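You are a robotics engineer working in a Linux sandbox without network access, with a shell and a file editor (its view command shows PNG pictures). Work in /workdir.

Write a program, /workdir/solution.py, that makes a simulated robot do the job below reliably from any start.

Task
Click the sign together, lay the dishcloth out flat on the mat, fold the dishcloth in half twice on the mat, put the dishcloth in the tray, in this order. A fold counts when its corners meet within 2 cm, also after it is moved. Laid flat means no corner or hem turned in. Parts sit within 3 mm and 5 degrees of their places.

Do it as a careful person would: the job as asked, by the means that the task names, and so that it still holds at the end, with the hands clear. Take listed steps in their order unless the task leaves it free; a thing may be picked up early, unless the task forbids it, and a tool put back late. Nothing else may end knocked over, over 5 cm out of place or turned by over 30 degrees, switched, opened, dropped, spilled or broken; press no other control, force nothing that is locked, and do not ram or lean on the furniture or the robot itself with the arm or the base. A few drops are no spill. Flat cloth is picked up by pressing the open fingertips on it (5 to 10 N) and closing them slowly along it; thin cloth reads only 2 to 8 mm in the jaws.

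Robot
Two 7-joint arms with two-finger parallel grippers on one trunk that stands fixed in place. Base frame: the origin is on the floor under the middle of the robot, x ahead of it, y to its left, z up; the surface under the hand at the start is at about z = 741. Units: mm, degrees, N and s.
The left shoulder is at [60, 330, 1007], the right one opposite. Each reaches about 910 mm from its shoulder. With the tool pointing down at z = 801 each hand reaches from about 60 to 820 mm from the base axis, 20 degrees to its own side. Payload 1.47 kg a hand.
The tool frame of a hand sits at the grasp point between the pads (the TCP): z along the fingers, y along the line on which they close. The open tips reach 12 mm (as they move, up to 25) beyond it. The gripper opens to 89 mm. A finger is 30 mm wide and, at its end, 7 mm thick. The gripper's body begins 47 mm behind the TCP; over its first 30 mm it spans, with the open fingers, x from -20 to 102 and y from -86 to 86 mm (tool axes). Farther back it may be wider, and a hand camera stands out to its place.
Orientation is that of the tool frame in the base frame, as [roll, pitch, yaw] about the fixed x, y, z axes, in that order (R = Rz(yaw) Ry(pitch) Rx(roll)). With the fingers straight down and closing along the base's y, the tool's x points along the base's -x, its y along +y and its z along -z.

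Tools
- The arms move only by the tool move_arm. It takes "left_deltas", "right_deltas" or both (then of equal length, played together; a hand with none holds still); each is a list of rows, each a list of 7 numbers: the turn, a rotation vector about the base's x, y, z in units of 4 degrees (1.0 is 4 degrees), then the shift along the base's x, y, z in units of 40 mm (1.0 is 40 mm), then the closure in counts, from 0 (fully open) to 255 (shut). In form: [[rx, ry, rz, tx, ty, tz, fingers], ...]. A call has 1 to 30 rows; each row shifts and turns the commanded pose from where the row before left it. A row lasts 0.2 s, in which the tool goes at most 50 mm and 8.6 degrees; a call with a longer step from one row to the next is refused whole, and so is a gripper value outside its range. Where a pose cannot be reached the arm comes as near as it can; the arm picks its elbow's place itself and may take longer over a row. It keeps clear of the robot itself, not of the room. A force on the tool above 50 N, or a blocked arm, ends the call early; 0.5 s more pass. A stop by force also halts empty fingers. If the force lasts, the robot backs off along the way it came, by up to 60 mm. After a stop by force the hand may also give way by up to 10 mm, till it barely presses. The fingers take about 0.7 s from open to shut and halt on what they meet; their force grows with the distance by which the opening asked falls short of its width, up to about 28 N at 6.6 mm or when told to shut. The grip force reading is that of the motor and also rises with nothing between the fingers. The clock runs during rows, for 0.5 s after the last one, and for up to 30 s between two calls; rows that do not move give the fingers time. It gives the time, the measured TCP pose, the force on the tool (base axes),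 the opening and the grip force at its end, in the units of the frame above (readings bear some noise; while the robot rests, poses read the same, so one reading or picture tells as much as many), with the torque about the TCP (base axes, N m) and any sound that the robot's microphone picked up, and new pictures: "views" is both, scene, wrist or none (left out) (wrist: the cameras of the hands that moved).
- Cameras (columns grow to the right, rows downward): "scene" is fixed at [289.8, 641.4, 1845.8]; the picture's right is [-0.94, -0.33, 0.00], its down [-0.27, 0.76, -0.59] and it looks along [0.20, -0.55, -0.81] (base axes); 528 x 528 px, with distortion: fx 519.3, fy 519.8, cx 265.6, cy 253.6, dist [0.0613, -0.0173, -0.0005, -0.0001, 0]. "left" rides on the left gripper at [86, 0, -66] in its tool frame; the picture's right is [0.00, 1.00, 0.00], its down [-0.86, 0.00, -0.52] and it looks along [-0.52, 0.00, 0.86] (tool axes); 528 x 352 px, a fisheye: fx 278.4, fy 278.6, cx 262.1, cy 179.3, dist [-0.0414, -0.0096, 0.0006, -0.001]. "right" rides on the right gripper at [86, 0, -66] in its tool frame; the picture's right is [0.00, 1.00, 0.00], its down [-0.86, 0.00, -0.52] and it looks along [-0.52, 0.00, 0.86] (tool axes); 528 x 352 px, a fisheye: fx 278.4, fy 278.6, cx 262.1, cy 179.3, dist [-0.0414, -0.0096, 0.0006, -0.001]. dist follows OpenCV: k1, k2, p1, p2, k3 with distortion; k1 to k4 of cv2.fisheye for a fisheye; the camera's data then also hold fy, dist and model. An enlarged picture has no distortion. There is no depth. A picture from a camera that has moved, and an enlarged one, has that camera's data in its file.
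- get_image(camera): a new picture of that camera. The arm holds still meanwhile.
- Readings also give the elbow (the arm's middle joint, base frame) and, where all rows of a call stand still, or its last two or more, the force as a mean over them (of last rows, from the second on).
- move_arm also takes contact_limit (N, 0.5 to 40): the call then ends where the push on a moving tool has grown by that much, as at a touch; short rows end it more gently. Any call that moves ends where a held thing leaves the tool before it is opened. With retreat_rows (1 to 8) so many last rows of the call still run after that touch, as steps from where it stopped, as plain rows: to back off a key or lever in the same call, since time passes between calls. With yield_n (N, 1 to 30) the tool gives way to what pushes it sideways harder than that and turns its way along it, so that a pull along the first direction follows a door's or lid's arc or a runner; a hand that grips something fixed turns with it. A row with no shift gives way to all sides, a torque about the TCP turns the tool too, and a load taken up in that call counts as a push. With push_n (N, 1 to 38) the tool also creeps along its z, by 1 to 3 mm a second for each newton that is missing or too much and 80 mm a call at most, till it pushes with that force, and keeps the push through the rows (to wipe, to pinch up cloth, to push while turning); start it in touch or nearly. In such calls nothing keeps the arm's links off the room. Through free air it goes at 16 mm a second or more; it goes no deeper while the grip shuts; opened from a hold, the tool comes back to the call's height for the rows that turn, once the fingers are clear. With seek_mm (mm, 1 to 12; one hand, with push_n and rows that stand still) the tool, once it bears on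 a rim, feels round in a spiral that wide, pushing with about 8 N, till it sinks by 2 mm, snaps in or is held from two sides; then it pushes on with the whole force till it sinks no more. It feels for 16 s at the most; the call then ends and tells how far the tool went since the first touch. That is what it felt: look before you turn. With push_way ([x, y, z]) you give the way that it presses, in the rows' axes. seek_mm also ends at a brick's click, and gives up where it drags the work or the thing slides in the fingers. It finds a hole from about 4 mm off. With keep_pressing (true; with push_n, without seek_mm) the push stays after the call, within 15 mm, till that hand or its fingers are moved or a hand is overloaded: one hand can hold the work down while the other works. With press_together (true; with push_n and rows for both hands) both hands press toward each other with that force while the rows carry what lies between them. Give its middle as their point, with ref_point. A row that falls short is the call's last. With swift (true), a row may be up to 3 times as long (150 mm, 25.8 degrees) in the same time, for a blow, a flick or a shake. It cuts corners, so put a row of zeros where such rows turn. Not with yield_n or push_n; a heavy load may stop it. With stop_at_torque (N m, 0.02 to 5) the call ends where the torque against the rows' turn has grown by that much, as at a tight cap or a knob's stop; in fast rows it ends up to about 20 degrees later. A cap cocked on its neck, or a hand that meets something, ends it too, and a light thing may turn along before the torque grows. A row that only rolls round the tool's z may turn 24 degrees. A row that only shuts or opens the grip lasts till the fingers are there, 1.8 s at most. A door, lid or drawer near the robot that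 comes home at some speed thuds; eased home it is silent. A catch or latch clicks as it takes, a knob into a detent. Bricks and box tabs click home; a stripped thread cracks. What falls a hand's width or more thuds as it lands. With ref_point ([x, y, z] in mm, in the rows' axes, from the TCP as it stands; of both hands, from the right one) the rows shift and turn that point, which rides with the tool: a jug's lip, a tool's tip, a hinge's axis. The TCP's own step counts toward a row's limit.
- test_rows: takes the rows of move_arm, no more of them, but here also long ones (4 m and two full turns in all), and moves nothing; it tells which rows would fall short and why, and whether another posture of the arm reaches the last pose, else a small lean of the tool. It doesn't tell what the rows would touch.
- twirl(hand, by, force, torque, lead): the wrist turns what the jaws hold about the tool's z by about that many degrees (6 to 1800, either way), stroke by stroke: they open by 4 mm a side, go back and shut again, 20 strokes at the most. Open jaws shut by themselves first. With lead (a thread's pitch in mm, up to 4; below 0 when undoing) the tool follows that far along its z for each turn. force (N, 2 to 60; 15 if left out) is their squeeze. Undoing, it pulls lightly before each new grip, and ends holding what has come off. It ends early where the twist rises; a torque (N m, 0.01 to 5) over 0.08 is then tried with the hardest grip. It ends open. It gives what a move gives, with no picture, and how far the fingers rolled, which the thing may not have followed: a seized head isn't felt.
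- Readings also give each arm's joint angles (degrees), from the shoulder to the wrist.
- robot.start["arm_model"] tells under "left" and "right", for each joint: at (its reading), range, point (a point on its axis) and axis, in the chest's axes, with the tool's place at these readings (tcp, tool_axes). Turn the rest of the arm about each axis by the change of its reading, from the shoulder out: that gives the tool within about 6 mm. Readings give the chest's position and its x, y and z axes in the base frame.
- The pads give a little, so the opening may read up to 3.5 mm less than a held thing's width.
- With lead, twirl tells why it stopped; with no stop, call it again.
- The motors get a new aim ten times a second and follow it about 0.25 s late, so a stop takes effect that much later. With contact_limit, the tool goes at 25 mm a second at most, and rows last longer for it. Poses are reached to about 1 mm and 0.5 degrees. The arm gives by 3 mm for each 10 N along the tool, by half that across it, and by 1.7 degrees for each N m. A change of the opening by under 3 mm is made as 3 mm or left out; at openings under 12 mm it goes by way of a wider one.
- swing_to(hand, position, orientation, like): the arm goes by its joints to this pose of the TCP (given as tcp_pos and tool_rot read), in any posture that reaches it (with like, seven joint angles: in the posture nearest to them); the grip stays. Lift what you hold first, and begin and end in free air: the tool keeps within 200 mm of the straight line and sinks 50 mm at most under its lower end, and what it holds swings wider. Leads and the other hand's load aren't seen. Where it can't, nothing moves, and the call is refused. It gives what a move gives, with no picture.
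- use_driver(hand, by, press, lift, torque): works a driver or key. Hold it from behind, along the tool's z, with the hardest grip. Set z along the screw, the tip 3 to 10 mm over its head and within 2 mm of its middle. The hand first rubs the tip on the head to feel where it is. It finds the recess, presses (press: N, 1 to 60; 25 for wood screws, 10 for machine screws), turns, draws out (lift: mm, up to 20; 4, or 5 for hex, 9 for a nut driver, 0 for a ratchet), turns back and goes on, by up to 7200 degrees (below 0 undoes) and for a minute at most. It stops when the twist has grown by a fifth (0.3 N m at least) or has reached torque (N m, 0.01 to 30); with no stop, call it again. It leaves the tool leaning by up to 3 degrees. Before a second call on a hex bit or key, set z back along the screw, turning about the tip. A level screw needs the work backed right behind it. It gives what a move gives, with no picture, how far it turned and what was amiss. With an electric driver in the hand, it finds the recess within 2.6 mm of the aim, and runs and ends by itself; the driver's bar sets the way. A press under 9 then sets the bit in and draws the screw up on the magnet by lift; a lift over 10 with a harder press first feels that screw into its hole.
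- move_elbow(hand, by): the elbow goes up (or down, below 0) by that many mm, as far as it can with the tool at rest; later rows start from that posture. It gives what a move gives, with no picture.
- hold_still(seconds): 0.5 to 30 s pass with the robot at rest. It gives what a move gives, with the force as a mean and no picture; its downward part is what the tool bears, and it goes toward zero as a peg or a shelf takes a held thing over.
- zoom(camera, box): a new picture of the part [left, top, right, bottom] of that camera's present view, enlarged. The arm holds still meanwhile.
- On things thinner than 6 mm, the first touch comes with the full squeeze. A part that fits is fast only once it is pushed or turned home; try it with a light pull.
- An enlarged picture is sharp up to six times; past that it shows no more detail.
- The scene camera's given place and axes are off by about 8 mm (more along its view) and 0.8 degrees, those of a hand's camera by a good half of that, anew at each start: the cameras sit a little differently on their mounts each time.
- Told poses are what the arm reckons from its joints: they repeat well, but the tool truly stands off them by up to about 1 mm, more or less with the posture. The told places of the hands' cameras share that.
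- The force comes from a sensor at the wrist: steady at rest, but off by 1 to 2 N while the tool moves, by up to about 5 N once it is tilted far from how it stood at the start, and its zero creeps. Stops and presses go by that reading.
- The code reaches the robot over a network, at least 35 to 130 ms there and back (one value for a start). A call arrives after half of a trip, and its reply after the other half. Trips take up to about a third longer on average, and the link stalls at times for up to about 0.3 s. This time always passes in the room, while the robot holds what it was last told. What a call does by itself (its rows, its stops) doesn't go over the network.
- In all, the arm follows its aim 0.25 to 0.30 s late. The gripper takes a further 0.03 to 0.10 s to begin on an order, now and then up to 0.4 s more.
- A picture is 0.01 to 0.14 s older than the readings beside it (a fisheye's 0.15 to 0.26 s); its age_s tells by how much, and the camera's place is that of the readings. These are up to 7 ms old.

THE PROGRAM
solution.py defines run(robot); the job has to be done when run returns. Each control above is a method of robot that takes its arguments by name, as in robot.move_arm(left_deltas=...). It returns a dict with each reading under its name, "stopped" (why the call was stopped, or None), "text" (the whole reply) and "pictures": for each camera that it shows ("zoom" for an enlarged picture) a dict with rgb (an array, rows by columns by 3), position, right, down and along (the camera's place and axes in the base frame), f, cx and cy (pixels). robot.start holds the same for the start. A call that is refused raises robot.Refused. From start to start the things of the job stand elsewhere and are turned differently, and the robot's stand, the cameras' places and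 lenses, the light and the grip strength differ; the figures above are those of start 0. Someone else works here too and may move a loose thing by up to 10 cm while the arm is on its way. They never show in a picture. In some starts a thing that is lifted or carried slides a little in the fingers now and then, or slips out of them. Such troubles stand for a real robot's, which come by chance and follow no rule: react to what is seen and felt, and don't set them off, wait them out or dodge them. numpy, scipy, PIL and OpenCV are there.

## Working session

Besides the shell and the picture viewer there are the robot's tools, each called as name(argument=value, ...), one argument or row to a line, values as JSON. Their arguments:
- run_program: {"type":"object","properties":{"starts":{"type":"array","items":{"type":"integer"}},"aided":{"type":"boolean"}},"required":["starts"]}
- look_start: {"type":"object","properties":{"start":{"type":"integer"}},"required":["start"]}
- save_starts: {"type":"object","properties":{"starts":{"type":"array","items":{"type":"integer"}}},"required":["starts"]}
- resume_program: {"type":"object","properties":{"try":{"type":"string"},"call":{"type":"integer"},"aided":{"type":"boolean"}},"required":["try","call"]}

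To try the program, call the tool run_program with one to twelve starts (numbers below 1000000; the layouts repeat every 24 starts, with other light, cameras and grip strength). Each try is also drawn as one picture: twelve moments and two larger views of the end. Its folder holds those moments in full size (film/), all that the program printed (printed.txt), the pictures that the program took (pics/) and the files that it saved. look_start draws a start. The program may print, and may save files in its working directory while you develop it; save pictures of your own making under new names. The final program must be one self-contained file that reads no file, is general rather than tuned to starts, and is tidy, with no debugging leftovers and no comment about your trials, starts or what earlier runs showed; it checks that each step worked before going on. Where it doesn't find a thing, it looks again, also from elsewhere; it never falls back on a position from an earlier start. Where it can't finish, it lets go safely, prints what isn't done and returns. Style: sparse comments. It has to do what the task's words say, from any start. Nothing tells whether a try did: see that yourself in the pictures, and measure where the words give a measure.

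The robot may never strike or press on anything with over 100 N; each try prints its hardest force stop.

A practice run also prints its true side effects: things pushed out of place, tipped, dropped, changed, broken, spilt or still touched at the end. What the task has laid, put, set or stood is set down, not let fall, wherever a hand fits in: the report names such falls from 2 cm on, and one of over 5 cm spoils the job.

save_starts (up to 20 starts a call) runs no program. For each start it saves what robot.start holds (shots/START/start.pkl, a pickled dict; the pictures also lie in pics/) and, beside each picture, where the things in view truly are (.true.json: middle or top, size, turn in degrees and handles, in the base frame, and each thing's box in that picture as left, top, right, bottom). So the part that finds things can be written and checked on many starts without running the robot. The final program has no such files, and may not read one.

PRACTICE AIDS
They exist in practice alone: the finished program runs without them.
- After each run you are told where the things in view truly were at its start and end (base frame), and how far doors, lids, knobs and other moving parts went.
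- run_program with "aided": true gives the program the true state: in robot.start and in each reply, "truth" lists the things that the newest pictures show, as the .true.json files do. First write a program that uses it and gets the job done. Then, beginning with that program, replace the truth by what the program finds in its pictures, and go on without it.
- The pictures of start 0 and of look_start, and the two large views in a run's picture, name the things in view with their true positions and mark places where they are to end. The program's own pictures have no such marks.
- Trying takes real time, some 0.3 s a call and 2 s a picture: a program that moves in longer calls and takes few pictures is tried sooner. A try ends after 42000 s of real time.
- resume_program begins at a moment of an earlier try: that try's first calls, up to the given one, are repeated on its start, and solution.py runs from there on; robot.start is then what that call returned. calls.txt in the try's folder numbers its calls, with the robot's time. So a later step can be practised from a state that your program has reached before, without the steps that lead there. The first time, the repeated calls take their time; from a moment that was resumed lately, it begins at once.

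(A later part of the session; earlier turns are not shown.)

```bash
cd /workdir && ls && wc -l src/*.py && cat src/a_core.py
```

```text
dev
lastz.sh
lastz2.sh
mk.sh
ms.sh
pics
runs
shots
solution.py
src
start0
tmp
  389 src/a_core.py
   81 src/b_view.py
  123 src/c_fit.py
  204 src/d_parts.py
   62 src/dbg.py
  194 src/e_chart.py
   71 src/f_plan.py
  177 src/g_sign.py
 1301 total
"""Click the price sign together, then lay out, fold twice and put away the dishcloth."""
import collections
import functools
import itertools

import cv2
import numpy as np
from scipy.optimize import least_squares
from scipy.spatial.transform import Rotation

X, Y, Z = np.eye(3)
TABLE = 740.0
MAT = 741.0


class Failed(Exception):
    """A step did not work."""


# ---------------------------------------------------------------- geometry

def unit(v):
    v = np.asarray(v, float)
    return v / np.linalg.norm(v, axis=-1, keepdims=True)


def norm(v):
    return np.linalg.norm(v, axis=-1)


def sin(deg):
    return np.sin(np.radians(deg))


def cos(deg):
    return np.cos(np.radians(deg))


def wrap(deg, period=360):
    return (deg + period / 2) % period - period / 2


def heading(deg):
    return np.array([cos(deg), sin(deg), 0.0])


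def bearing(v):
    return np.degrees(np.arctan2(v[1], v[0]))


def at(p, z):
    return np.array([p[0], p[1], z], float)


def turn(axis, deg):
    return Rotation.from_rotvec(unit(axis) * np.radians(deg)).as_matrix()


def turn_between(R0, R1):
    return Rotation.from_matrix(R1 @ R0.T).as_rotvec(degrees=True)


def tool(azimuth, tilt=0.0, roll=0.0):
    """Fingers down, camera side toward the azimuth; a positive tilt points them to that side."""
    return turn(Z, azimuth) @ turn(Y, -tilt) @ turn(X, roll) @ np.diag([1.0, -1.0, -1.0])


def tip(width):
    """How far the fingertips reach beyond the TCP at this opening."""
    return 12 + 13 * np.sqrt(max(0.0, 1 - (width / 89) ** 2))


def ramp(n):
    return np.arange(1, n + 1) / n


def polyline(points, step):
    points = np.array(points, float)
    s = np.r_[0, np.cumsum(norm(np.diff(points, axis=0)))]
    marks = ramp(int(np.ceil(s[-1] / step))) * s[-1]
    return np.stack([np.interp(marks, s, column) for column in points.T], 1)


class Box:
    def __init__(self, centre, R, size):
        self.centre, self.R, self.half = np.array(centre, float), R, np.array(size, float) / 2

    def lattice(self):
        return block(*np.outer(self.half, np.linspace(-1, 1, 7))) @ self.R.T + self.centre

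    def distance(self, points):
        d = np.abs((points - self.centre) @ self.R) - self.half
        return norm(np.maximum(d, 0)) + np.minimum(d.max(-1), 0)

    def hides(self, origin, points, margin):
        start, ways = (origin - self.centre) @ self.R, (points - origin) @ self.R + 1e-9
        a, b = (-self.half - margin - start) / ways, (self.half + margin - start) / ways
        enter, leave = np.minimum(a, b).max(-1), np.maximum(a, b).min(-1)
        return (enter < leave) & (enter < 1) & (enter > 0)


def boxed(pieces, p, R):
    return [Box(p + R @ (piece.min(0) + piece.max(0)) / 2, R, np.ptp(piece, axis=0)) for piece in pieces]


def balls_in(low, high, radius):
    """Spheres (x, y, z, r) that line the inside of a box."""
    low, high = np.array(low) + radius, np.array(high) - radius
    axes = [np.linspace(a, b, 1 + int(np.ceil(abs(b - a) / (1.6 * radius) - 1e-6))) for a, b in zip(low, high)]
    return np.array([(*p, radius) for p in itertools.product(*axes)])


@functools.lru_cache(None)
def hand_shape(width):
    w, t = width / 2, tip(width)
    linkage = [(x, w + y, t - z, 10) for x in (-4, 4) for y, z in ((10, 46), (22, 55), (34, 64), (42 - w / 5, 68 + w / 4))]
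    finger = np.vstack([balls_in((-15, w, t - 14), (15, w + 7, t), 3.5),
                        balls_in((-15, w, t - 44), (15, w + 14, t - 13), 7), linkage])
    body = np.vstack([balls_in((-24, -51, -75), (24, 51, -46), 12),
                      balls_in((-36, -52, -175), (36, 52, -70), 26),
                      balls_in((-54, -18, -122), (-30, 18, -80), 12),
                      balls_in((76, -20, -102), (110, 20, -60), 14),
                      [(45, 0, -115, 12), (65, 0, -103, 12), (0, 0, -200, 44), (0, 0, -245, 48)]])
    return np.vstack([finger, finger * [1, -1, 1, 1], body])


# ---------------------------------------------------------------- kinematics

class Chain:
    """Batched kinematics of one arm, from the model that the robot tells."""

    def __init__(self, start, side):
        model = start["arm_model"][side]
        origin, axes = np.array(start["chest position"]), np.array(start["chest axes"])
        self.zero, self.limits = np.array(model["at"]), np.array(model["range"])
        self.points = np.array(model["point"]) @ axes + origin
        self.axes = unit(np.array(model["axis"]) @ axes)
        self.tcp = np.array(model["tcp"]) @ axes + origin
        self.frame = Rotation.from_matrix((np.array(model["tool_axes"]) @ axes).T).as_matrix()
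        self.skew = np.array([np.cross(np.eye(3), a) for a in self.axes])
        self.shoulder = self.points[0]

    def forward(self, q):
        d = np.radians(q - self.zero)[..., None, None]
        turns = np.eye(3) + np.sin(d) * self.skew + (1 - np.cos(d)) * (self.skew @ self.skew)
        R, t = np.tile(np.eye(3), (len(q), 1, 1)), np.zeros((len(q), 3))
        points, axes = np.empty((2, len(q), 7, 3))
        for i in range(7):
            points[:, i], axes[:, i] = R @ self.points[i] + t, R @ self.axes[i]
            R = R @ turns[:, i]
            t = points[:, i] - R @ self.points[i]
        return R @ self.tcp + t, R @ self.frame, points, axes

    def linearise(self, q, p, R):
        p0, R0, points, axes = self.forward(q)
        error = np.c_[p - p0, 200 * Rotation.from_matrix(R @ R0.swapaxes(1, 2)).as_rotvec()]
        return error, np.concatenate([np.cross(axes, p0[:, None] - points), 200 * axes], 2)

    def solve(self, p, R, q, relax=30):
        """Joint angles and a strain figure (above 10: out of reach) for each pose, starting from q."""
        weight = np.array([0, 0, 60, 0, 20, 0, 3.0])
        for i in range(relax + 12):
            error, Jt = self.linearise(q, p, R)
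            error *= np.minimum(1, 120 / (norm(error) + 1e-9))[:, None]
            pull = weight * (i < relax)
            step = np.linalg.solve(Jt @ Jt.swapaxes(1, 2) + np.diag(pull + 40),
                                   Jt @ error[..., None] - (pull * np.radians(q))[..., None])[..., 0]
            q = np.clip(q + np.clip(np.degrees(step), -20, 20), self.limits[:, 0] + 3, self.limits[:, 1] - 3)
        error, Jt = self.linearise(q, p, R)
        margin = np.minimum(q - self.limits[:, 0], self.limits[:, 1] - q)
        agility = np.linalg.svd(Jt, compute_uv=False)[:, -1]
        strain = ((q[:, 2] / 50) ** 2 + (q[:, 4] / 70) ** 2 + (q[:, 6] / 170) ** 2
                  + (np.maximum(0, 25 - margin) ** 2).sum(1) / 80
                  + (np.maximum(0, 50 - q[:, 3]) / 9) ** 2 + (np.maximum(0, 50 - agility) / 18) ** 2)
        return q, strain + np.where(norm(error) > 1, 100 + norm(error), 0)

    def postures(self, p, R):
        """The most relaxed posture, elbow up, for each pose."""
        p, R = np.reshape(p, (-1, 3)), np.reshape(R, (-1, 3, 3))
        out = p - 240 * R[:, :, 2] - self.shoulder
        base = np.degrees(np.arctan2(out[:, 1], out[:, 0])) * self.axes[0, 2].round()
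        seeds = np.array([(0, 10, 0, 105, q5, q6, q7) for q5, q6 in ((0, 60), (0, -40), (50, 40), (-50, 40))
                          for q7 in (-110, 0, 110)], float)
        q = np.tile(seeds, (len(p), 1))
        q[:, 0] = np.repeat(base, len(seeds))
        q, strain = self.solve(np.repeat(p, len(seeds), 0), np.repeat(R, len(seeds), 0), q)
        best = strain.reshape(len(p), -1).argmin(1) + np.arange(len(p)) * len(seeds)
        return q[best], strain[best]

    def links(self, q):
        """Spheres along the upper arm and the cranked forearm."""
        points, axes = self.forward(q)[2:]
        shoulder, elbow, wrist = points[:, 1], points[:, 3], points[:, 4]
        crank = wrist - axes[:, 4] * ((wrist - elbow) * axes[:, 4]).sum(1, keepdims=True) * 0.7
        balls = [np.c_[a + (b - a) * t, np.full(len(q), radius)] for a, b, radius, count
                 in ((shoulder, elbow, 66.0, 4), (elbow, crank, 58.0, 2), (crank, wrist, 52.0, 4)) for t in ramp(count)]
        return np.stack(balls, 1)


# ---------------------------------------------------------------- motion

class Rig:
    """The robot with its latest readings and what is known to stand around it."""

    def __init__(self, robot):
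        self.robot, self.reading, self.settled = robot, robot.start, False
        self.fixtures, self.parts = {"unseen": [Box((950, 0, TABLE + 130), np.eye(3), (460, 1400, 260))]}, []
        self.mat = self.low = self.high = None
        self.left, self.right = self.hands = Hand(self, "left"), Hand(self, "right")

    def call(self, control, **arguments):
        try:
            reply = getattr(self.robot, control)(**arguments)
        except self.robot.Refused as why:
            raise Failed(f"{control} was refused: {why}") from None
        if "left_tcp_pos" in reply:
            self.reading, self.settled = reply, control == "hold_still"
        return reply

    def all(self, kind):
        return [part for part in self.parts if type(part) is kind]

    def settle(self):
        """Pictures lag behind the readings, so they only count once the arms have come to rest."""
        if not self.settled:
            self.call("hold_still", seconds=0.8)

    def play(self, tracks, **options):
        """Runs (position, orientation, opening) rows for each hand; None keeps a value. Returns why it stopped."""
        for first in range(0, len(next(iter(tracks.values()))), 30):
            before = {hand: (hand.aim_p, hand.aim_R) for hand in tracks}
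            rows = {hand.side + "_deltas": [hand.row(*pose) for pose in track[first:first + 30]]
                    for hand, track in tracks.items()}
            try:
                stopped = self.call("move_arm", views="none", **rows, **options)["stopped"]
            except Failed:
                for hand, aim in before.items():
                    hand.aim_p, hand.aim_R = aim
                raise
            for hand in tracks:
                if stopped or "push_n" in options:
                    hand.aim_p = hand.p
                if stopped and norm(turn_between(hand.R, hand.aim_R)) > 1.5:
                    hand.aim_R = hand.R
            if stopped:
                return stopped
        return None

    def clearance(self, balls, ignore=(), floor=True):
        """Least gap between each set of spheres and the room."""
        gap = balls[..., 2] - TABLE if floor else np.full(balls.shape[:-1], 999.0)
        loose = [part.boxes() for part in self.parts if part not in ignore and not part.holder]
        for box in itertools.chain(*self.fixtures.values(), *loose):
            gap = np.minimum(gap, box.distance(balls[..., :3]))
        return (gap - balls[..., 3]).min(-1)


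class Hand:
    def __init__(self, rig, side):
        self.rig, self.side = rig, side
        self.sign = 1 if side == "left" else -1
        self.chain = Chain(rig.robot.start, side)
        self.aim_p, self.aim_R = self.p, self.R
        self.opening = 0.0 if self.read("finger_force") > 10 else float(self.width)
        self.held, self.squeezed = None, 0.0
        self.eye = Eye(self)

    def read(self, name):
        return np.array(self.rig.reading[f"{self.side}_{name}"], float)

    p = property(lambda self: self.read("tcp_pos"))
    R = property(lambda self: Rotation.from_euler("xyz", self.read("tool_rot"), degrees=True).as_matrix())
    q = property(lambda self: self.read("joint angles"))
    width = property(lambda self: self.read("gripper_width"))
    force = property(lambda self: self.read("ft_force"))
    torque = property(lambda self: self.read("wrist_torque"))
    other = property(lambda self: self.rig.right if self.sign > 0 else self.rig.left)

    def outward(self, p):
        return bearing(p - self.chain.shoulder)

    def row(self, p, R, opening):
        p = self.aim_p if p is None else np.array(p, float)
        R = self.aim_R if R is None else R
        self.opening = self.opening if opening is None else float(opening)
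        row = [*turn_between(self.aim_R, R) / 4, *(p - self.aim_p) / 40, np.clip(255 * (1 - self.opening / 89), 0, 255)]
        self.aim_p, self.aim_R = p, R
        return [float(v) for v in row]

    def play(self, track, **options):
        return self.rig.play({self: track}, **options)

    def line(self, p=None, R=None, opening=None, step=25.0, rows=None):
        p = self.aim_p if p is None else np.array(p, float)
        spin = np.zeros(3) if R is None else turn_between(self.aim_R, R)
        rows = rows or int(max(1, np.ceil(norm(p - self.aim_p) / step), np.ceil(norm(spin) / 6)))
        return [(self.aim_p + (p - self.aim_p) * t,
                 Rotation.from_rotvec(spin * t, degrees=True).as_matrix() @ self.aim_R, opening) for t in ramp(rows)]

    def move(self, p=None, R=None, opening=None, step=25.0, rest=0):
        """A straight move through free air, which has to arrive."""
        p, R = self.aim_p if p is None else p, self.aim_R if R is None else R
        for _ in range(2):
            stopped = self.play(self.line(p, R, opening, step) + [(None, None, None)] * rest)
            if stopped:
                break
            if norm(self.p - p) < 3 and norm(turn_between(self.R, R)) < 2:
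                return
            self.aim_p, self.aim_R = self.p, self.R
        raise Failed(f"the {self.side} hand did not arrive: {stopped or 'out of reach'}")

    def grip(self, opening):
        if opening != self.opening:
            self.play([(None, None, opening)] + [(None, None, None)] * (2 if opening == 0 else 0))

    def shape(self, p, R, opening):
        balls = np.vstack([hand_shape(round(float(opening))), *([self.held.balls()] if self.held else [])])
        centres = np.einsum("nij,kj->nki", np.reshape(R, (-1, 3, 3)), balls[:, :3]) + np.reshape(p, (-1, 1, 3))
        return np.concatenate([centres, np.broadcast_to(balls[:, 3:], (*centres.shape[:2], 1))], 2)

    def body(self, q, opening):
        p, R = self.chain.forward(q)[:2]
        return np.concatenate([self.shape(p, R, opening), self.chain.links(q)], 1)

    def room(self, q, opening, ignore=()):
        """Least gap to the room and to the other arm in each posture."""
        mine = self.body(q, opening)
        theirs = self.other.body(self.other.q[None], self.other.width)[0]
        large, theirs = mine[:, mine[0, :, 3] > 10], theirs[theirs[:, 3] > 10]
        apart = norm(large[:, :, None, :3] - theirs[:, :3]) - large[:, :, None, 3] - theirs[:, 3]
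        return np.minimum(self.rig.clearance(mine, ignore), apart.min((1, 2)) - 30)

    def route(self, goal):
        """Postures from here to the goal that keep clear, raising the arm where needed."""
        start, best = self.q, None
        ends = self.room(np.array([start, goal]), self.width).min()
        for lift, fold in ((0, 0), (12, 0), (20, 15), (32, 20), (45, 35)):
            up = np.array([0, -lift, 0, fold, 0, 0, 0.0])
            via = [start, goal] if lift == 0 else [start, *np.clip([start + up, goal + up], *(self.chain.limits + [6, -6]).T), goal]
            gap = self.room(polyline(via, 4), self.width).min()
            if best is None or gap > best[0]:
                best = gap, via
            if gap > min(30, ends - 2):
                break
        if best[0] < min(6, ends - 2):
            raise Failed(f"no clear way for the {self.side} arm")
        return best[1]

    def swing(self, q):
        """Goes to a posture along the joints' straight line, in parts that the robot takes as given."""
        start = self.q
        p = self.chain.forward(start + (q - start) * np.linspace(0, 1, 13)[:, None])[0]
        bulge = norm(p - np.linspace(p[0], p[-1], 13)).max()
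        if bulge > 120 or p[:, 2].min() < min(p[0, 2], p[-1, 2]) - 30:
            self.swing((start + q) / 2)
            return self.swing(q)
        p, R = (v[0] for v in self.chain.forward(q[None])[:2])
        try:
            stopped = self.rig.call("swing_to", hand=self.side, position=p.tolist(), like=q.tolist(),
                                    orientation=Rotation.from_matrix(R).as_euler("xyz", degrees=True).tolist())["stopped"]
        except Failed:
            if np.abs(q - start).max() < 25:
                raise
            self.swing((start + q) / 2)
            return self.swing(q)
        self.aim_p, self.aim_R = (self.p, self.R) if stopped else (p, R)
        if stopped:
            raise Failed(f"the {self.side} arm was stopped: {stopped}")

    def go(self, p, R, q=None):
        if q is None:
            (q,), (strain,) = self.chain.postures(p, R)
            if strain > 100:
                raise Failed(f"the {self.side} arm cannot reach {np.round(p)}")
        if np.abs(q - self.q).max() < 12 and self.room(polyline([self.q, q + 1e-3], 3), self.width).min() > 10:
            return self.move(p, R)
        for posture in self.route(q)[1:]:
            self.swing(posture)

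    def home_in(self, p, R):
        """Corrects for the play in the joints."""
        self.move(p, R, step=10, rest=2)
        if norm(self.p - p) > 0.4:
            self.move(self.aim_p + p - self.p, rest=2)

    def park(self):
        p = np.array([330, self.sign * 600, 1010.0])
        if norm(self.p - p) > 20:
            self.go(p, tool(self.outward(p)))
```

```bash
cd /workdir && cat src/b_view.py src/c_fit.py
```

```text
# ---------------------------------------------------------------- cameras

class View:
    """A hand camera's picture; the mount is a turn and a shift that correct the told camera, in tool axes."""

    def __init__(self, picture, p, R, width, mount=np.zeros(6)):
        self.picture, self.p, self.R, self.width = picture, p, R, float(width)
        self.rgb = picture["rgb"].astype(np.float32)
        self.size = np.array(self.rgb.shape[1::-1])
        self.focal = np.array([picture["f"], picture.get("fy", picture["f"])])
        self.middle = np.array([picture["cx"], picture["cy"]])
        self.fisheye = picture["dist"] if picture.get("model") == "fisheye" else None
        self.mounted(mount)

    def mounted(self, mount):
        self.mount = mount
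        twist = Rotation.from_rotvec(self.R @ mount[3:], degrees=True).as_matrix()
        self.origin = self.picture["position"] + self.R @ mount[:3]
        self.axes = np.array([self.picture[k] for k in ("right", "down", "along")]) @ twist.T
        return self

    def project(self, points):
        q = (points - self.origin) @ self.axes.T
        if self.fisheye is None:
            return q[..., :2] / np.maximum(q[..., 2:], 1) * self.focal + self.middle
        r = norm(q[..., :2])[..., None] + 1e-9
        angle = np.minimum(np.arctan2(r, q[..., 2:]), 1.4)
        return q[..., :2] / r * angle * np.polyval([*self.fisheye[::-1], 1], angle ** 2) * self.focal + self.middle

    def rays(self, pixels):
        q = (np.asarray(pixels, float) - self.middle) / self.focal
        if self.fisheye is None:
            return unit(np.concatenate([q, np.ones_like(q[..., :1])], -1)) @ self.axes
        angle = r = norm(q)[..., None] + 1e-9
        for _ in range(6):
            angle = r / np.polyval([*self.fisheye[::-1], 1], angle ** 2)
        return np.concatenate([q / r * np.sin(angle), np.cos(angle)], -1) @ self.axes

    def onto(self, pixels, z):
        rays = self.rays(pixels)
        return self.origin + rays * (z - self.origin[2]) / np.minimum(rays[..., 2:], -1e-3)


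class Eye:
    def __init__(self, hand):
        self.hand, self.mount, self.calibrated = hand, np.zeros(6), False
        start = hand.rig.robot.start
        first = start["pictures"].get(hand.side) or hand.rig.call("get_image", camera=hand.side)["pictures"][hand.side]
        self.lens = View(first, hand.p, hand.R, hand.width)
        self.place = hand.R.T @ (first["position"] - hand.p)
        self.axis = hand.R.T @ first["along"]

    def view(self, picture):
        return View(picture, self.hand.p, self.hand.R, self.hand.width, self.mount)

    def wide(self):
        self.hand.rig.settle()
        return self.view(self.hand.rig.call("get_image", camera=self.hand.side)["pictures"][self.hand.side])

    def zoom(self, point, size):
        """An enlarged picture about this many millimetres across."""
        hand, lens = self.hand, self.lens.mounted(self.mount)
        hand.rig.settle()
        point = lens.p + lens.R @ hand.R.T @ (point - hand.p)
        half = np.clip(np.arctan(size / 2 / norm(point - lens.origin)) * lens.focal[0], 30, lens.size[1] / 2 - 1)
        middle = np.clip(lens.project(point), half, lens.size - half)
        box = [int(v) for v in (*(middle - half), *(middle + half))]
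        return self.view(hand.rig.call("zoom", camera=hand.side, box=box)["pictures"]["zoom"])

    def pose(self, point, R, distance, pitch=0.0):
        """Where the TCP has to be to see the point at this distance, so many degrees above the picture's middle."""
        return point - R @ (turn(Y, pitch) @ self.axis * distance + self.place)

    def vantages(self, point, azimuths, tilts, distances, pitch=12.0):
        """Reachable, clear poses (p, R, q, strain) from which the point is seen."""
        hand = self.hand
        poses = [(self.pose(point, tool(azimuth, tilt), distance, pitch), tool(azimuth, tilt))
                 for azimuth in azimuths for tilt in tilts for distance in distances]
        q, strain = hand.chain.postures(*map(np.array, zip(*poses)))
        clear = hand.room(q, hand.width) > 12
        return [(*pose, q[i], strain[i]) for i, pose in enumerate(poses) if clear[i] and strain[i] < 9]
# ---------------------------------------------------------------- outlines

def block(x, y, z):
    return np.array(list(itertools.product(x, y, z)), float)


def barrel(rings, x=0.0):
    """A convex body of revolution about z, from (radius, height) pairs."""
    return np.array([(x + r * cos(a), r * sin(a), z) for r, z in rings for a in range(0, 360, 15)])


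def fingers(width):
    w, t = width / 2, tip(width)
    pieces = (block((-15, 15), (w, w + 7), (t - 40, t)), block((-10, 10), (w + 7, w + 14), (t - 40, t - 13)),
              block((-18, 18), (w - 1, w + 21), (t - 52, t - 33)), block((-19, 19), (max(w - 8, 2), w + 34), (t - 66, t - 50)),
              block((-20, 20), (max(w - 22, 0), w + 52), (t - 90, t - 62)))
    return [piece * (1, side, 1) for piece in pieces for side in (1, -1)]


PALM = [block((-52, 38), (-52, 52), (-260, -46)), block((30, 110), (-20, 20), (-125, -60))]


def placed(pieces, p, R):
    return [piece @ R.T + p for piece in pieces]


def stencil(view, pieces, margin=0.0):
    """The pixels that convex pieces cover, grown by a margin in pixels."""
    mask = np.zeros(view.rgb.shape[:2], np.uint8)
    for piece in pieces:
        if ((piece - view.origin) @ view.axes[2]).min() < 5:
            continue
        hull = cv2.convexHull(np.clip(view.project(piece) * 8, -30000, 30000).round().astype(np.int32))
        cv2.fillConvexPoly(mask, hull, 1, shift=3)
    return cv2.distanceTransform(1 - mask, cv2.DIST_L2, 3) <= margin


def own_hand(view, margin):
    return stencil(view, placed(fingers(view.width), view.p, view.R), margin)


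def sample(image, pixels):
    pixels = np.asarray(pixels, np.float32)
    flat = pixels.reshape(len(pixels), -1, 2)
    values = cv2.remap(image.astype(np.float32), flat, None, cv2.INTER_LINEAR, borderMode=cv2.BORDER_REPLICATE)
    return values.reshape(pixels.shape[:-1] + image.shape[2:])


def outline(view, pieces, screens, spacing):
    """Points on the outline of convex pieces that no screening box hides, and the outward normals in the picture."""
    flat = [view.project(piece).astype(np.float32) for piece in pieces]
    orders = [cv2.convexHull(corners, returnPoints=False)[:, 0] for corners in flat]
    points, normals = [], []
    for i, (piece, order) in enumerate(zip(pieces, orders)):
        for a, b in zip(order, np.roll(order, -1)):
            n = int(norm(piece[b] - piece[a]) / spacing + 0.6)
            along = flat[i][b] - flat[i][a]
            if n == 0 or norm(along) < 1.5:
                continue
            normal = unit([along[1], -along[0]])
            line = piece[a] + (piece[b] - piece[a]) * (ramp(n) - 0.5 / n)[:, None]
            for point, outside in zip(line, (view.project(line) + 2 * normal).tolist()):
                if all(j == i or cv2.pointPolygonTest(flat[j][orders[j]], outside, False) < 0 for j in range(len(pieces))):
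                    points.append(point)
                    normals.append(normal)
    points, normals = np.reshape(points, (-1, 3)), np.reshape(normals, (-1, 2))
    pixels = view.project(points)
    shown = ((pixels > 3) & (pixels < view.size - 4)).all(1)
    for box in screens:
        shown &= ~box.hides(view.origin, points, 1.5)
    return points[shown], normals[shown]


def edges(likeness, pixels, normals, reach):
    """Offset and height of the steepest fall in likeness along each normal; in a colour picture any change counts."""
    t = np.arange(-int(reach) - 4, int(reach) + 5)
    across = normals[:, None, None, ::-1] * (1, -1) * np.array([-2, 0, 2])[:, None]
    profile = sample(likeness, pixels[:, None, None] + normals[:, None, None] * t[:, None, None] + across).mean(2)
    fall = (profile[:, :-6] + 2 * profile[:, 1:-5] + 2 * profile[:, 2:-4]
            - 2 * profile[:, 4:-2] - 2 * profile[:, 5:-1] - profile[:, 6:]) / 5
    fall, t = fall if likeness.ndim == 2 else norm(fall), t[3:-3]
    best = 1 + (fall * (1 - 0.3 * (t / t[-1]) ** 2))[:, 1:-1].argmax(1)
    a, b, c = (fall[np.arange(len(best)), best + k] for k in (-1, 0, 1))
    return t[best] + np.clip((a - c) / (2 * np.minimum(a - 2 * b + c, -1e-6)), -1, 1), b


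def fit(sights, p, R, freedom, reaches=(6, 4, 2, 1, 0.7), contrast=0.12, spacing=1.5):
    """Moves a model till its outline lies on the edges in the pictures.

    A sight is (view, likeness, screens, pieces); freedom is how far the model may be expected to shift and turn
    along its own axes. Returns the pose and the share of the outline that an edge confirms.
    """
    freedom, state, support = np.array(freedom, float), np.zeros(6), 0.0

    def pose(v):
        return p + R @ (v[:3] * freedom[:3]), R @ Rotation.from_rotvec(v[3:] * freedom[3:], degrees=True).as_matrix()

    for reach in reaches:
        p1, R1 = pose(state)
        found, heights = [], []
        for view, likeness, screens, pieces in sights:
            points, normals = outline(view, placed(pieces, p1, R1), screens, spacing)
            if len(points):
                scale = view.focal[0] / norm(points - view.origin)
                offsets, height = edges(likeness, view.project(points), normals, max(2, reach * scale.mean()))
                found.append((view, (points - p1) @ R1, view.project(points) + normals * offsets[:, None], normals / scale[:, None]))
                heights.append(height)
        if sum(map(len, heights)) < 12:
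            return p1, R1, 0.0
        heights = np.concatenate(heights)
        weights = np.clip(heights / contrast - 0.5, 0, 1)

        def misses(v):
            p2, R2 = pose(v)
            return np.concatenate([((view.project(local @ R2.T + p2) - target) * normal).sum(1) for view, local, target, normal in found])

        for _ in range(4):
            miss = misses(state)
            J = np.stack([(misses(state + 1e-3 * d) - miss) / 1e-3 for d in np.eye(6)], 1)
            weight = weights / (1 + (miss / (0.3 * reach)) ** 2) ** 2 / (0.6 * reach) ** 2
            state = state - np.linalg.solve(J.T @ (J * weight[:, None]) + np.eye(6), J.T @ (weight * miss) + state)
        support = np.mean((np.abs(misses(state)) < reach) & (heights > contrast))
    return *pose(state), support
```

```bash
cd /workdir && cat src/d_parts.py src/e_chart.py
```

```text
# ---------------------------------------------------------------- the parts of the sign

def tint(view, weights, blur=0.7):
    """A weighted sum of the logarithms of red, green and blue."""
    return np.log(cv2.GaussianBlur(view.rgb, (0, 0), blur) + 4) @ np.float32(weights)


Grip = collections.namedtuple("Grip", "take hold width firm drawback")
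WARM, RED, YELLOW, DARK = (1, 0, -1), (1, -1, 0), (0, 1, -1), (0, 0, -1)
ANY = ((0.3, 1, 0.5), (0.3, 0, -1), (0.3, -1, 0.5))


class Part:
    """Its own x runs along it and its z points up in the finished sign; the origin is in the middle of its underside."""

    solid, handles, spins, colour = [], [], (0, 180), DARK
    travel, resists, takes = 11, 6, 37
    shade, levels, core, lies, raised = "black", (0.4,), 1, [np.eye(3)], 0

    def __init__(self, p, R):
        self.holder, self.host, self.local = None, None, (np.array(p, float), R)

    @property
    def pose(self):
        carrier = self.holder or self.host
        return self.local if carrier is None else (carrier.p + carrier.R @ self.local[0], carrier.R @ self.local[1])

    def place(self, p, R, holder=None, host=None):
        self.holder, self.host = holder, host
        carrier = holder or host
        self.local = (p, R) if carrier is None else (carrier.R.T @ (p - carrier.p), carrier.R.T @ R)

    p = property(lambda self: self.pose[0])
    R = property(lambda self: self.pose[1])
    height = property(lambda self: max(piece[:, 2].max() for piece in self.solid))
    centre = property(lambda self: self.p + self.R[:, 2] * self.height / 2)
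    crown = height
    name = property(lambda self: type(self).__name__.lower())

    def stands_on(self, other):
        return self is other or (self.host is not None and self.host.stands_on(other))

    def pieces(self):
        return placed(self.solid, *self.pose)

    def boxes(self):
        return boxed(self.solid, *self.pose)

    def balls(self):
        balls = np.vstack([balls_in(piece.min(0) - 1, piece.max(0) + 1, 6) for piece in self.solid])
        return np.c_[balls[:, :3] @ self.local[1].T + self.local[0], balls[:, 3]]

    def look(self):
        """The pieces whose outline shows in a picture, and the tint that shows it."""
        return self.solid, self.colour

    def rests(self, spot):
        """Poses in which it can be put aside."""
        return [(spot, turn(Z, yaw)) for yaw in range(0, 360, 30)]

    def stances(self):
        """The orientations that it may take on as the fingers close, each with its drawback."""
        return [(self.R, 0.0)]

    def leans(self):
        return range(-60, 61, 10)

    def grips(self):
        p, R = self.pose
        floor = min(piece[:, 2].min() for piece in self.pieces())
        grips = []
        for (middle, size, firm), (stance, drawback), axis in itertools.product(self.handles, self.stances(), range(3)):
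            width = size[axis]
            if abs(stance[2, axis]) > 0.3 or width > 80:
                continue
            for y, lean in itertools.product((stance[:, axis], -stance[:, axis]), self.leans()):
                z = turn(y, lean) @ unit(y * y[2] - Z)
                axes = np.stack([np.cross(y, z), y, z], 1)
                tips = p + stance @ middle + 10 * z
                lowest = tips[2] - 15 * abs(axes[2, 0]) - (width / 2 + 12) * abs(y[2])
                tcp = tips + Z * max(0, floor + 1.3 - lowest) - tip(width) * z
                awkward = drawback + (width > 40) + 2 * (not firm) + (lean / 45) ** 2 * (self.name != "post")
                grips.append(Grip((R.T @ (tcp - p), R.T @ axes), (stance.T @ (tcp - p), stance.T @ axes),
                                  width, firm and width < 40, awkward))
        return grips


class Foot(Part):
    solid = [block((-55, 55), (-27.5, 27.5), (0, 14)), *(barrel([(4.4, 14), (4.4, 25)], x) for x in (-32, 32))]
    face = np.vstack([block((d - 55, 55 - d), (d - 27.5, 27.5 - d), (z,)) for d, z in ((0.25, 11.3), (0.9, 13), (3, 14))])

    def look(self):
        return [self.face], WARM


class Post(Part):
    """Polished: only what faces up shows, for the rest mirrors the table."""

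    solid = [barrel([(9, 0), (9, 60)]), barrel([(4.4, 60), (4.4, 68.5), (3, 71)])]
    handles = [((0, 0, 35), (18, 18, 71), True), ((0, 0, 14), (18, 18, 99), False), ((0, 0, 52), (18, 18, 99), False)]
    spins, shade, levels, core, lies = range(0, 360, 20), "steel", (0.8,), (0.85, 0.65, 1), [turn(Y, 90), np.eye(3)]
    upright = property(lambda self: self.R[2, 2] > 0.8)

    def look(self):
        if self.upright:
            return self.solid, ANY
        up = self.R[2]
        side = unit(np.cross(up, Z))
        arc = [s * side * across + up * height for across, height in ((7.3, 3), (6.4, 6.4), (3.4, 8.3)) for s in (1, -1)]
        return [np.array([q * scale + Z * z for q in arc for z in ends]) for scale, ends in ((1, (0, 60)), (0.55, (60, 70.5)))], WARM

    def rests(self, spot):
        return [(spot + Z * 9 - heading(yaw) * 35, turn(Z, yaw) @ turn(Y, 90)) for yaw in range(0, 360, 30)]

    def stances(self):
        if self.upright:
            return [(self.R @ turn(Z, spin), 0.0) for spin in range(0, 90, 15)]
        level = turn(Z, bearing(self.R[:, 2])) @ turn(Y, 90)
        return [(level @ turn(Z, spin), (spin / 9) ** 2) for spin in (-14, -7, 0, 7, 14)]

    def leans(self):
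        return (-70, -55, 55, 70) if self.upright else (-35, -20, 0, 20, 35)


class Frame(Part):
    solid = [block((-46.7, 46.7), (-9.8, 9.8), (0, 17)), *(block((38 * s, 47 * s), (-4.4, 4.4), (17, 55.5)) for s in (1, -1))]
    handles = [((0, 0, 8.5), (94, 20, 17), True), *(((x, 0, 42), (9, 99, 28), False) for x in (42.5, -42.5))]
    crown, levels, lies = 17, (0.28, 0.6), [np.eye(3), turn(X, 90)]


class Card(Part):
    solid, travel, takes = [block((-42, 42), (-0.8, 0.8), (0, 60))], 39, 10
    handles = [((0, 0, 49), (84, 2, 22), True)]
    shade, levels, raised = "yellow", (0.3, 0.6, 0.9), 8

    def look(self):
        return [block((-42, 42), (-0.7, 0.7), (0 if self.holder or self.host else 13, 60))], YELLOW

    def rests(self, spot):
        return []

    def stances(self):
        return [(turn(Z, bearing(self.R[:, 0])) @ turn(X, lean), (lean / 4) ** 2) for lean in (-6, -3, 0, 3, 6)]


class Clip(Part):
    solid, colour, travel, resists = [block((-34.8, 34.8), (-5.9, 5.9), (0, 29.7))], RED, 10, 9.5
    handles = [((0, 0, 18), (70, 12, 24), True)]
    shade, levels, lies = "red", (0.5, 0.9), [np.eye(3), turn(X, 90)]


class Block(Part):
    solid = [block((-38, 38), (-14, 14), (0, 20))]


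def screens(rig, part):
    """What may stand between a camera and this part."""
    return ([box for other in rig.parts if other is not part for box in other.boxes()]
            + [box for hand in rig.hands for box in boxed(fingers(hand.width) + PALM, hand.p, hand.R)])


def measure(rig, part, views, shift, twist, reaches=(8, 5, 3, 2, 1, 0.6), axes=np.eye(3)):
    """Fits the part and all on it to the pictures; it may shift and twist by about so much along the given axes."""
    (p, R), pivot, sights = part.pose, part.centre, []
    for member in (other for other in rig.parts if other.stands_on(part)):
        pieces, colour = member.look()
        local = [(piece - pivot) @ axes for piece in placed(pieces, *member.pose)]
        sights += [(view, tint(view, colour), screens(rig, member), local) for view in views]
    p1, R1, support = fit(sights, pivot, axes, np.maximum([*shift, *twist], 0.01), reaches)
    if support > 0.4:
        part.place(p1 + R1 @ axes.T @ (p - pivot), R1 @ axes.T @ R, part.holder, part.host)
    return support


def calibrate(hand, foot):
    """Finds how the camera really sits on the hand, from views of the foot's top."""
    eye, (p, R) = hand.eye, foot.pose
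    spots = eye.vantages(p, hand.outward(p) + np.arange(-90, 91, 30), (15, 35, 55), (215, 260))
    chosen = sorted(spots, key=lambda spot: spot[3])[:1]
    for _ in range(min(6, len(spots) - 1)):
        chosen.append(max(spots, key=lambda spot: min(norm(turn_between(spot[1], other[1])) for other in chosen) - spot[3]))
    seen = []
    for spot in sorted(chosen, key=lambda spot: spot[2][6]):
        hand.go(*spot[:3])
        view = eye.zoom(p, 165)
        p1, R1, support = fit([(view, tint(view, WARM), screens(hand.rig, foot), [foot.face])], p, R,
                              (8, 8, 8, 2, 2, 3), (16, 12, 8, 5, 3, 2, 1, 0.6, 0.4), spacing=2)
        if support > 0.6:
            seen.append((view, view.project(foot.face @ R1.T + p1)))
    if len(seen) < 4:
        raise Failed("the foot is not where it was seen")

    def misses(v):
        face = foot.face @ (turn(Z, v[9]) @ R).T + p + v[6:9]
        return np.ravel([(view.mounted(v[:6]).project(face) - corners) * norm(p - view.origin) / view.focal[0]
                         for view, corners in seen])

    v = least_squares(lambda v: np.r_[misses(v) / 0.4, v[:3] / 4, v[3:6] / 0.4, v[8] / 0.5], np.zeros(10), loss="soft_l1").x
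    if misses(v).std() > 0.8:
        raise Failed("the views of the foot do not agree")
    eye.mount, eye.calibrated = v[:6], True
    foot.place(at(p + v[6:9], TABLE), turn(Z, v[9]) @ R)


# ---------------------------------------------------------------- finding things

# Ranges of log R/G, log B/G and log G, each less the table's own.
SHADES = {
    "table": ((-0.09, 0.06), (-0.10, 0.20), (-1.2, 0.5)),
    "mat": ((0.04, 0.135), (-0.32, -0.19), (-0.3, 0.55)),
    "tray": ((-0.12, 0.055), (-0.45, -0.17), (0.2, 2)),
    "paper": ((0.11, 0.25), (-0.30, -0.12), (0.05, 2)),
    "black": ((0.08, 0.26), (-0.25, -0.09), (-1.5, -0.1)),
    "steel": ((0.09, 0.24), (-0.225, -0.08), (0.0, 2)),
    "red": ((0.62, 3), (-0.45, 0.05), (-1.5, 0.3)),
    "yellow": ((0.1, 0.55), (-3, -0.58), (-1, 2)),
    "brown": ((0.27, 0.62), (-0.95, -0.37), (-0.9, 0.6)),
    "cloth": ((0.145, 3), (-0.37, -0.19), (-1.3, 2)),
}
CELL = 2.0
KIT = ((Foot, 1), (Card, 1), (Clip, 1), (Frame, 1), (Post, 2))
OUTLOOKS = {"left": ((430, 400), (640, 420), (640, 140)), "right": ((640, -60), (640, -350), (440, -130))}


def shades(view):
    """The picture's colours less those of the table, which is the bluest large thing in it."""
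    r, g, b = np.log(cv2.GaussianBlur(view.rgb, (0, 0), 0.9) + 4).transpose(2, 0, 1)
    colours = np.stack([r - g, b - g, g], -1)
    lit = colours[g > np.percentile(g, 90) - 1.3]
    blueness = lit[:, 1] - lit[:, 0]
    mode = np.percentile(blueness, 96)
    for _ in range(3):
        mode = np.median(blueness[np.abs(blueness - mode) < 0.08])
    return colours - np.median(lit[np.abs(blueness - mode) < 0.08], 0)


def grown(mask, mm):
    """The mask grown by so many millimetres, or shrunk if below zero."""
    if mm < 0:
        return ~grown(~mask, -mm)
    return cv2.distanceTransform(np.uint8(~mask), cv2.DIST_L2, 5) <= mm / CELL


def largest(mask):
    _, labels, stats, _ = cv2.connectedComponentsWithStats(np.uint8(mask))
    return labels == 1 + stats[1:, 4].argmax() if len(stats) > 1 else mask


def footprint(pieces, half):
    mask = np.zeros((2 * half + 1, 2 * half + 1), np.uint8)
    for piece in pieces:
        cv2.fillConvexPoly(mask, cv2.convexHull(np.int32((piece[:, 1::-1] / CELL + half) * 16)), 1, shift=4)
    return mask > 0


def share(layer, mask):
    """The mean of a layer under a mask, for each place of the mask."""
    return cv2.filter2D(layer, -1, np.float32(mask) / mask.sum(), borderType=cv2.BORDER_CONSTANT)


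class Chart:
    """The table seen from above, put together from wide pictures."""

    def __init__(self, views, low=(130, -720), high=(1030, 800)):
        self.views, self.slices = views, {}
        self.grid = np.stack(np.meshgrid(*(np.arange(a, b, CELL) for a, b in zip(low[:2], high[:2])), indexing="ij"), -1)
        self.colours = [shades(view) for view in views]
        self.free = [~own_hand(view, 5 if view.mount.any() else 16) & (colours[..., 2] > -1.7)
                     for view, colours in zip(views, self.colours)]

    def cover(self, pieces, margin=5):
        """Leaves out whatever these pieces account for."""
        self.free = [free & ~stencil(view, pieces, margin) for view, free in zip(self.views, self.free)]

    def layer(self, shade, z):
        """For each cell at this height, how far the pictures show this shade there; steep views count most."""
        if z not in self.slices:
            points = np.dstack([self.grid, np.full(self.grid.shape[:2], z)]).astype(np.float32)
            self.slices[z] = [(np.float32(view.project(points)), np.float32(unit(view.origin - points)[..., 2] ** 6))
                              for view in self.views]
        low, high = np.transpose(SHADES[shade])
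        shown, seen = 0, 0.02
        for (pixels, weight), colours, free in zip(self.slices[z], self.colours, self.free):
            match = ((colours > low) & (colours < high)).all(-1) & free
            both = cv2.remap(np.float32(np.dstack([match, free])), pixels, None, cv2.INTER_LINEAR)
            shown, seen = shown + both[..., 0] * weight, seen + both[..., 1] * weight
        return shown / seen

    def best(self, score, yaws):
        """The best value, place and yaw of a map that is made for each yaw."""
        found = []
        for yaw in yaws:
            values = score(turn(Z, yaw))
            cell = np.unravel_index(values.argmax(), values.shape)
            found.append((values[cell], at(self.grid[cell], TABLE), yaw))
        return max(found, key=lambda way: way[0])

    def slab(self, evidence, size, yaws):
        piece = block((-size[0] / 2, size[0] / 2), (-size[1] / 2, size[1] / 2), (0,))

        def score(R):
            return share(evidence, footprint([piece @ R.T], int(norm(piece[0]) / CELL) + 2))

        return self.best(score, self.best(score, yaws)[2] + np.arange(-2, 2.1, 0.5))

    def spot(self, kind, R, allowed):
        """Score and pose of the likeliest part of this kind that lies in orientation R, at any yaw."""
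        model = kind(Z * 0, R)
        pieces = placed(model.solid, -model.centre, R)
        floor, top = np.vstack(pieces)[:, 2].min(), np.vstack(pieces)[:, 2].max()
        cuts = [(self.layer(kind.shade, round(TABLE + kind.raised + (top - floor) * level)),
                 [piece * kind.core for piece in pieces if piece[:, 2].min() <= floor + (top - floor) * level <= piece[:, 2].max()])
                for level in kind.levels]
        cloth = self.layer("cloth", 741) * (kind is Post)

        def score(spin):
            masks = [footprint(placed(cut, 0, spin), 44) for _, cut in cuts]
            around = grown(masks[0], 20) & ~grown(masks[0], 10)
            inside = np.mean([share(layer, mask) for (layer, _), mask in zip(cuts, masks)], 0)
            return (inside - share(0.7 * cuts[0][0] + 0.5 * cloth, around)) * allowed

        value, p, yaw = self.best(score, range(0, 360 if kind is Frame else 180, 10))
        return value, (p + Z * (kind.raised - floor) - turn(Z, yaw) @ model.centre, turn(Z, yaw) @ R)


def look_over(rig, outlooks=OUTLOOKS, height=390):
    views = []
    for hand in rig.hands:
        if outlooks.get(hand.side):
            hand.other.park()
            hand.grip(89)
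        for place in outlooks.get(hand.side, ()):
            R = tool(0 if place[0] > 560 else hand.outward(place), 31)
            hand.go(hand.eye.pose(at(place, TABLE), R, height), R)
            views.append(hand.eye.wide())
    return views


def find_furniture(rig, chart):
    """Places the table's edges, the mat, the leaflet and the carton."""
    table, paper = chart.layer("table", 741), chart.layer("paper", 741)
    rig.low, rig.high = np.percentile(chart.grid[grown(grown(table > 0.5, -8), 8)], (0.05, 99.95), axis=0)
    sure, p, yaw = chart.slab(chart.layer("mat", 741) - table, (330, 460), range(-16, 17, 4))
    rig.mat = at(p, MAT), yaw

    def foot_line(R):
        bands = ([block((0, 24), (-210, 210), (0,))], [block((-20, 0), (-210, 210), (0,))],
                 [block((0, 24), (212 * s, 240 * s), (0,)) for s in (1, -1)])
        return sum(share(layer, footprint(placed(band, 0, R), 130)) for layer, band in zip((paper, table, table / 2), bands))

    upright, p, yaw = chart.best(foot_line, range(-40, 41, 2))
    if sure < 0.5 or upright < 1.5:
        raise Failed("the mat and the leaflet are not in sight")
    R = turn(Z, yaw)
    rig.fixtures = {"leaflet": [Box(p + R @ (96 + 46 * s, 0, 133), R @ turn(Y, -19 * s), (12, 424, 284)) for s in (1, -1)]}
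    brown = largest(grown(grown(chart.layer("brown", 810) > 0.5, -25), 25))
    if brown.any():
        middle, size, yaw = cv2.minAreaRect(np.float32(chart.grid[brown]))
        rig.fixtures["carton"] = [Box(at(middle, TABLE + 58), turn(Z, yaw), (*size, 116))]


def find_tray(rig, chart):
    evidence = chart.layer("tray", 803) - chart.layer("table", 803) - chart.layer("mat", 803)
    sure, p, yaw = chart.slab(evidence, (406, 274), range(-90, 90, 4))
    if sure < 0.35:
        raise Failed("the tray is not in sight")
    rig.fixtures["tray"] = [Box(p + Z * 32, turn(Z, yaw), (412, 280, 64))]


def mask_known(rig, chart, sought=None):
    """Covers all that is known in the pictures and returns the cells in which a part could be."""
    lettering = Box(rig.mat[0] - heading(rig.mat[1]) * 141, turn(Z, rig.mat[1]), (16, 120, 1))
    for box in itertools.chain([lettering], *rig.fixtures.values()):
        chart.cover([box.lattice()], 4)
    for part in rig.parts:
        if part is not sought:
            chart.cover(part.pieces(), 2)
    allowed = ((chart.grid > rig.low + 25) & (chart.grid < rig.high - 25)).all(-1)
    return allowed & (rig.fixtures["leaflet"][0].distance(np.dstack([chart.grid, np.full(allowed.shape, TABLE)])) > 4)


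def find_parts(rig, views, doubted=()):
    """Adds the parts that are not accounted for, leaving out places where a closer look has shown nothing."""
    chart = Chart(views, rig.low, rig.high)
    free = mask_known(rig, chart)
    for kind, count in KIT:
        allowed = free.copy()
        for part in doubted:
            allowed &= (norm(chart.grid - part.centre[:2]) > 25) | (type(part) is not kind)
        for _ in range(count - len(rig.all(kind))):
            for R in kind.lies:
                sure, pose = chart.spot(kind, R, allowed)
                if sure > 0.38:
                    rig.parts.append(kind(*pose))
                    chart.cover(rig.parts[-1].pieces(), 6)
                    break
```

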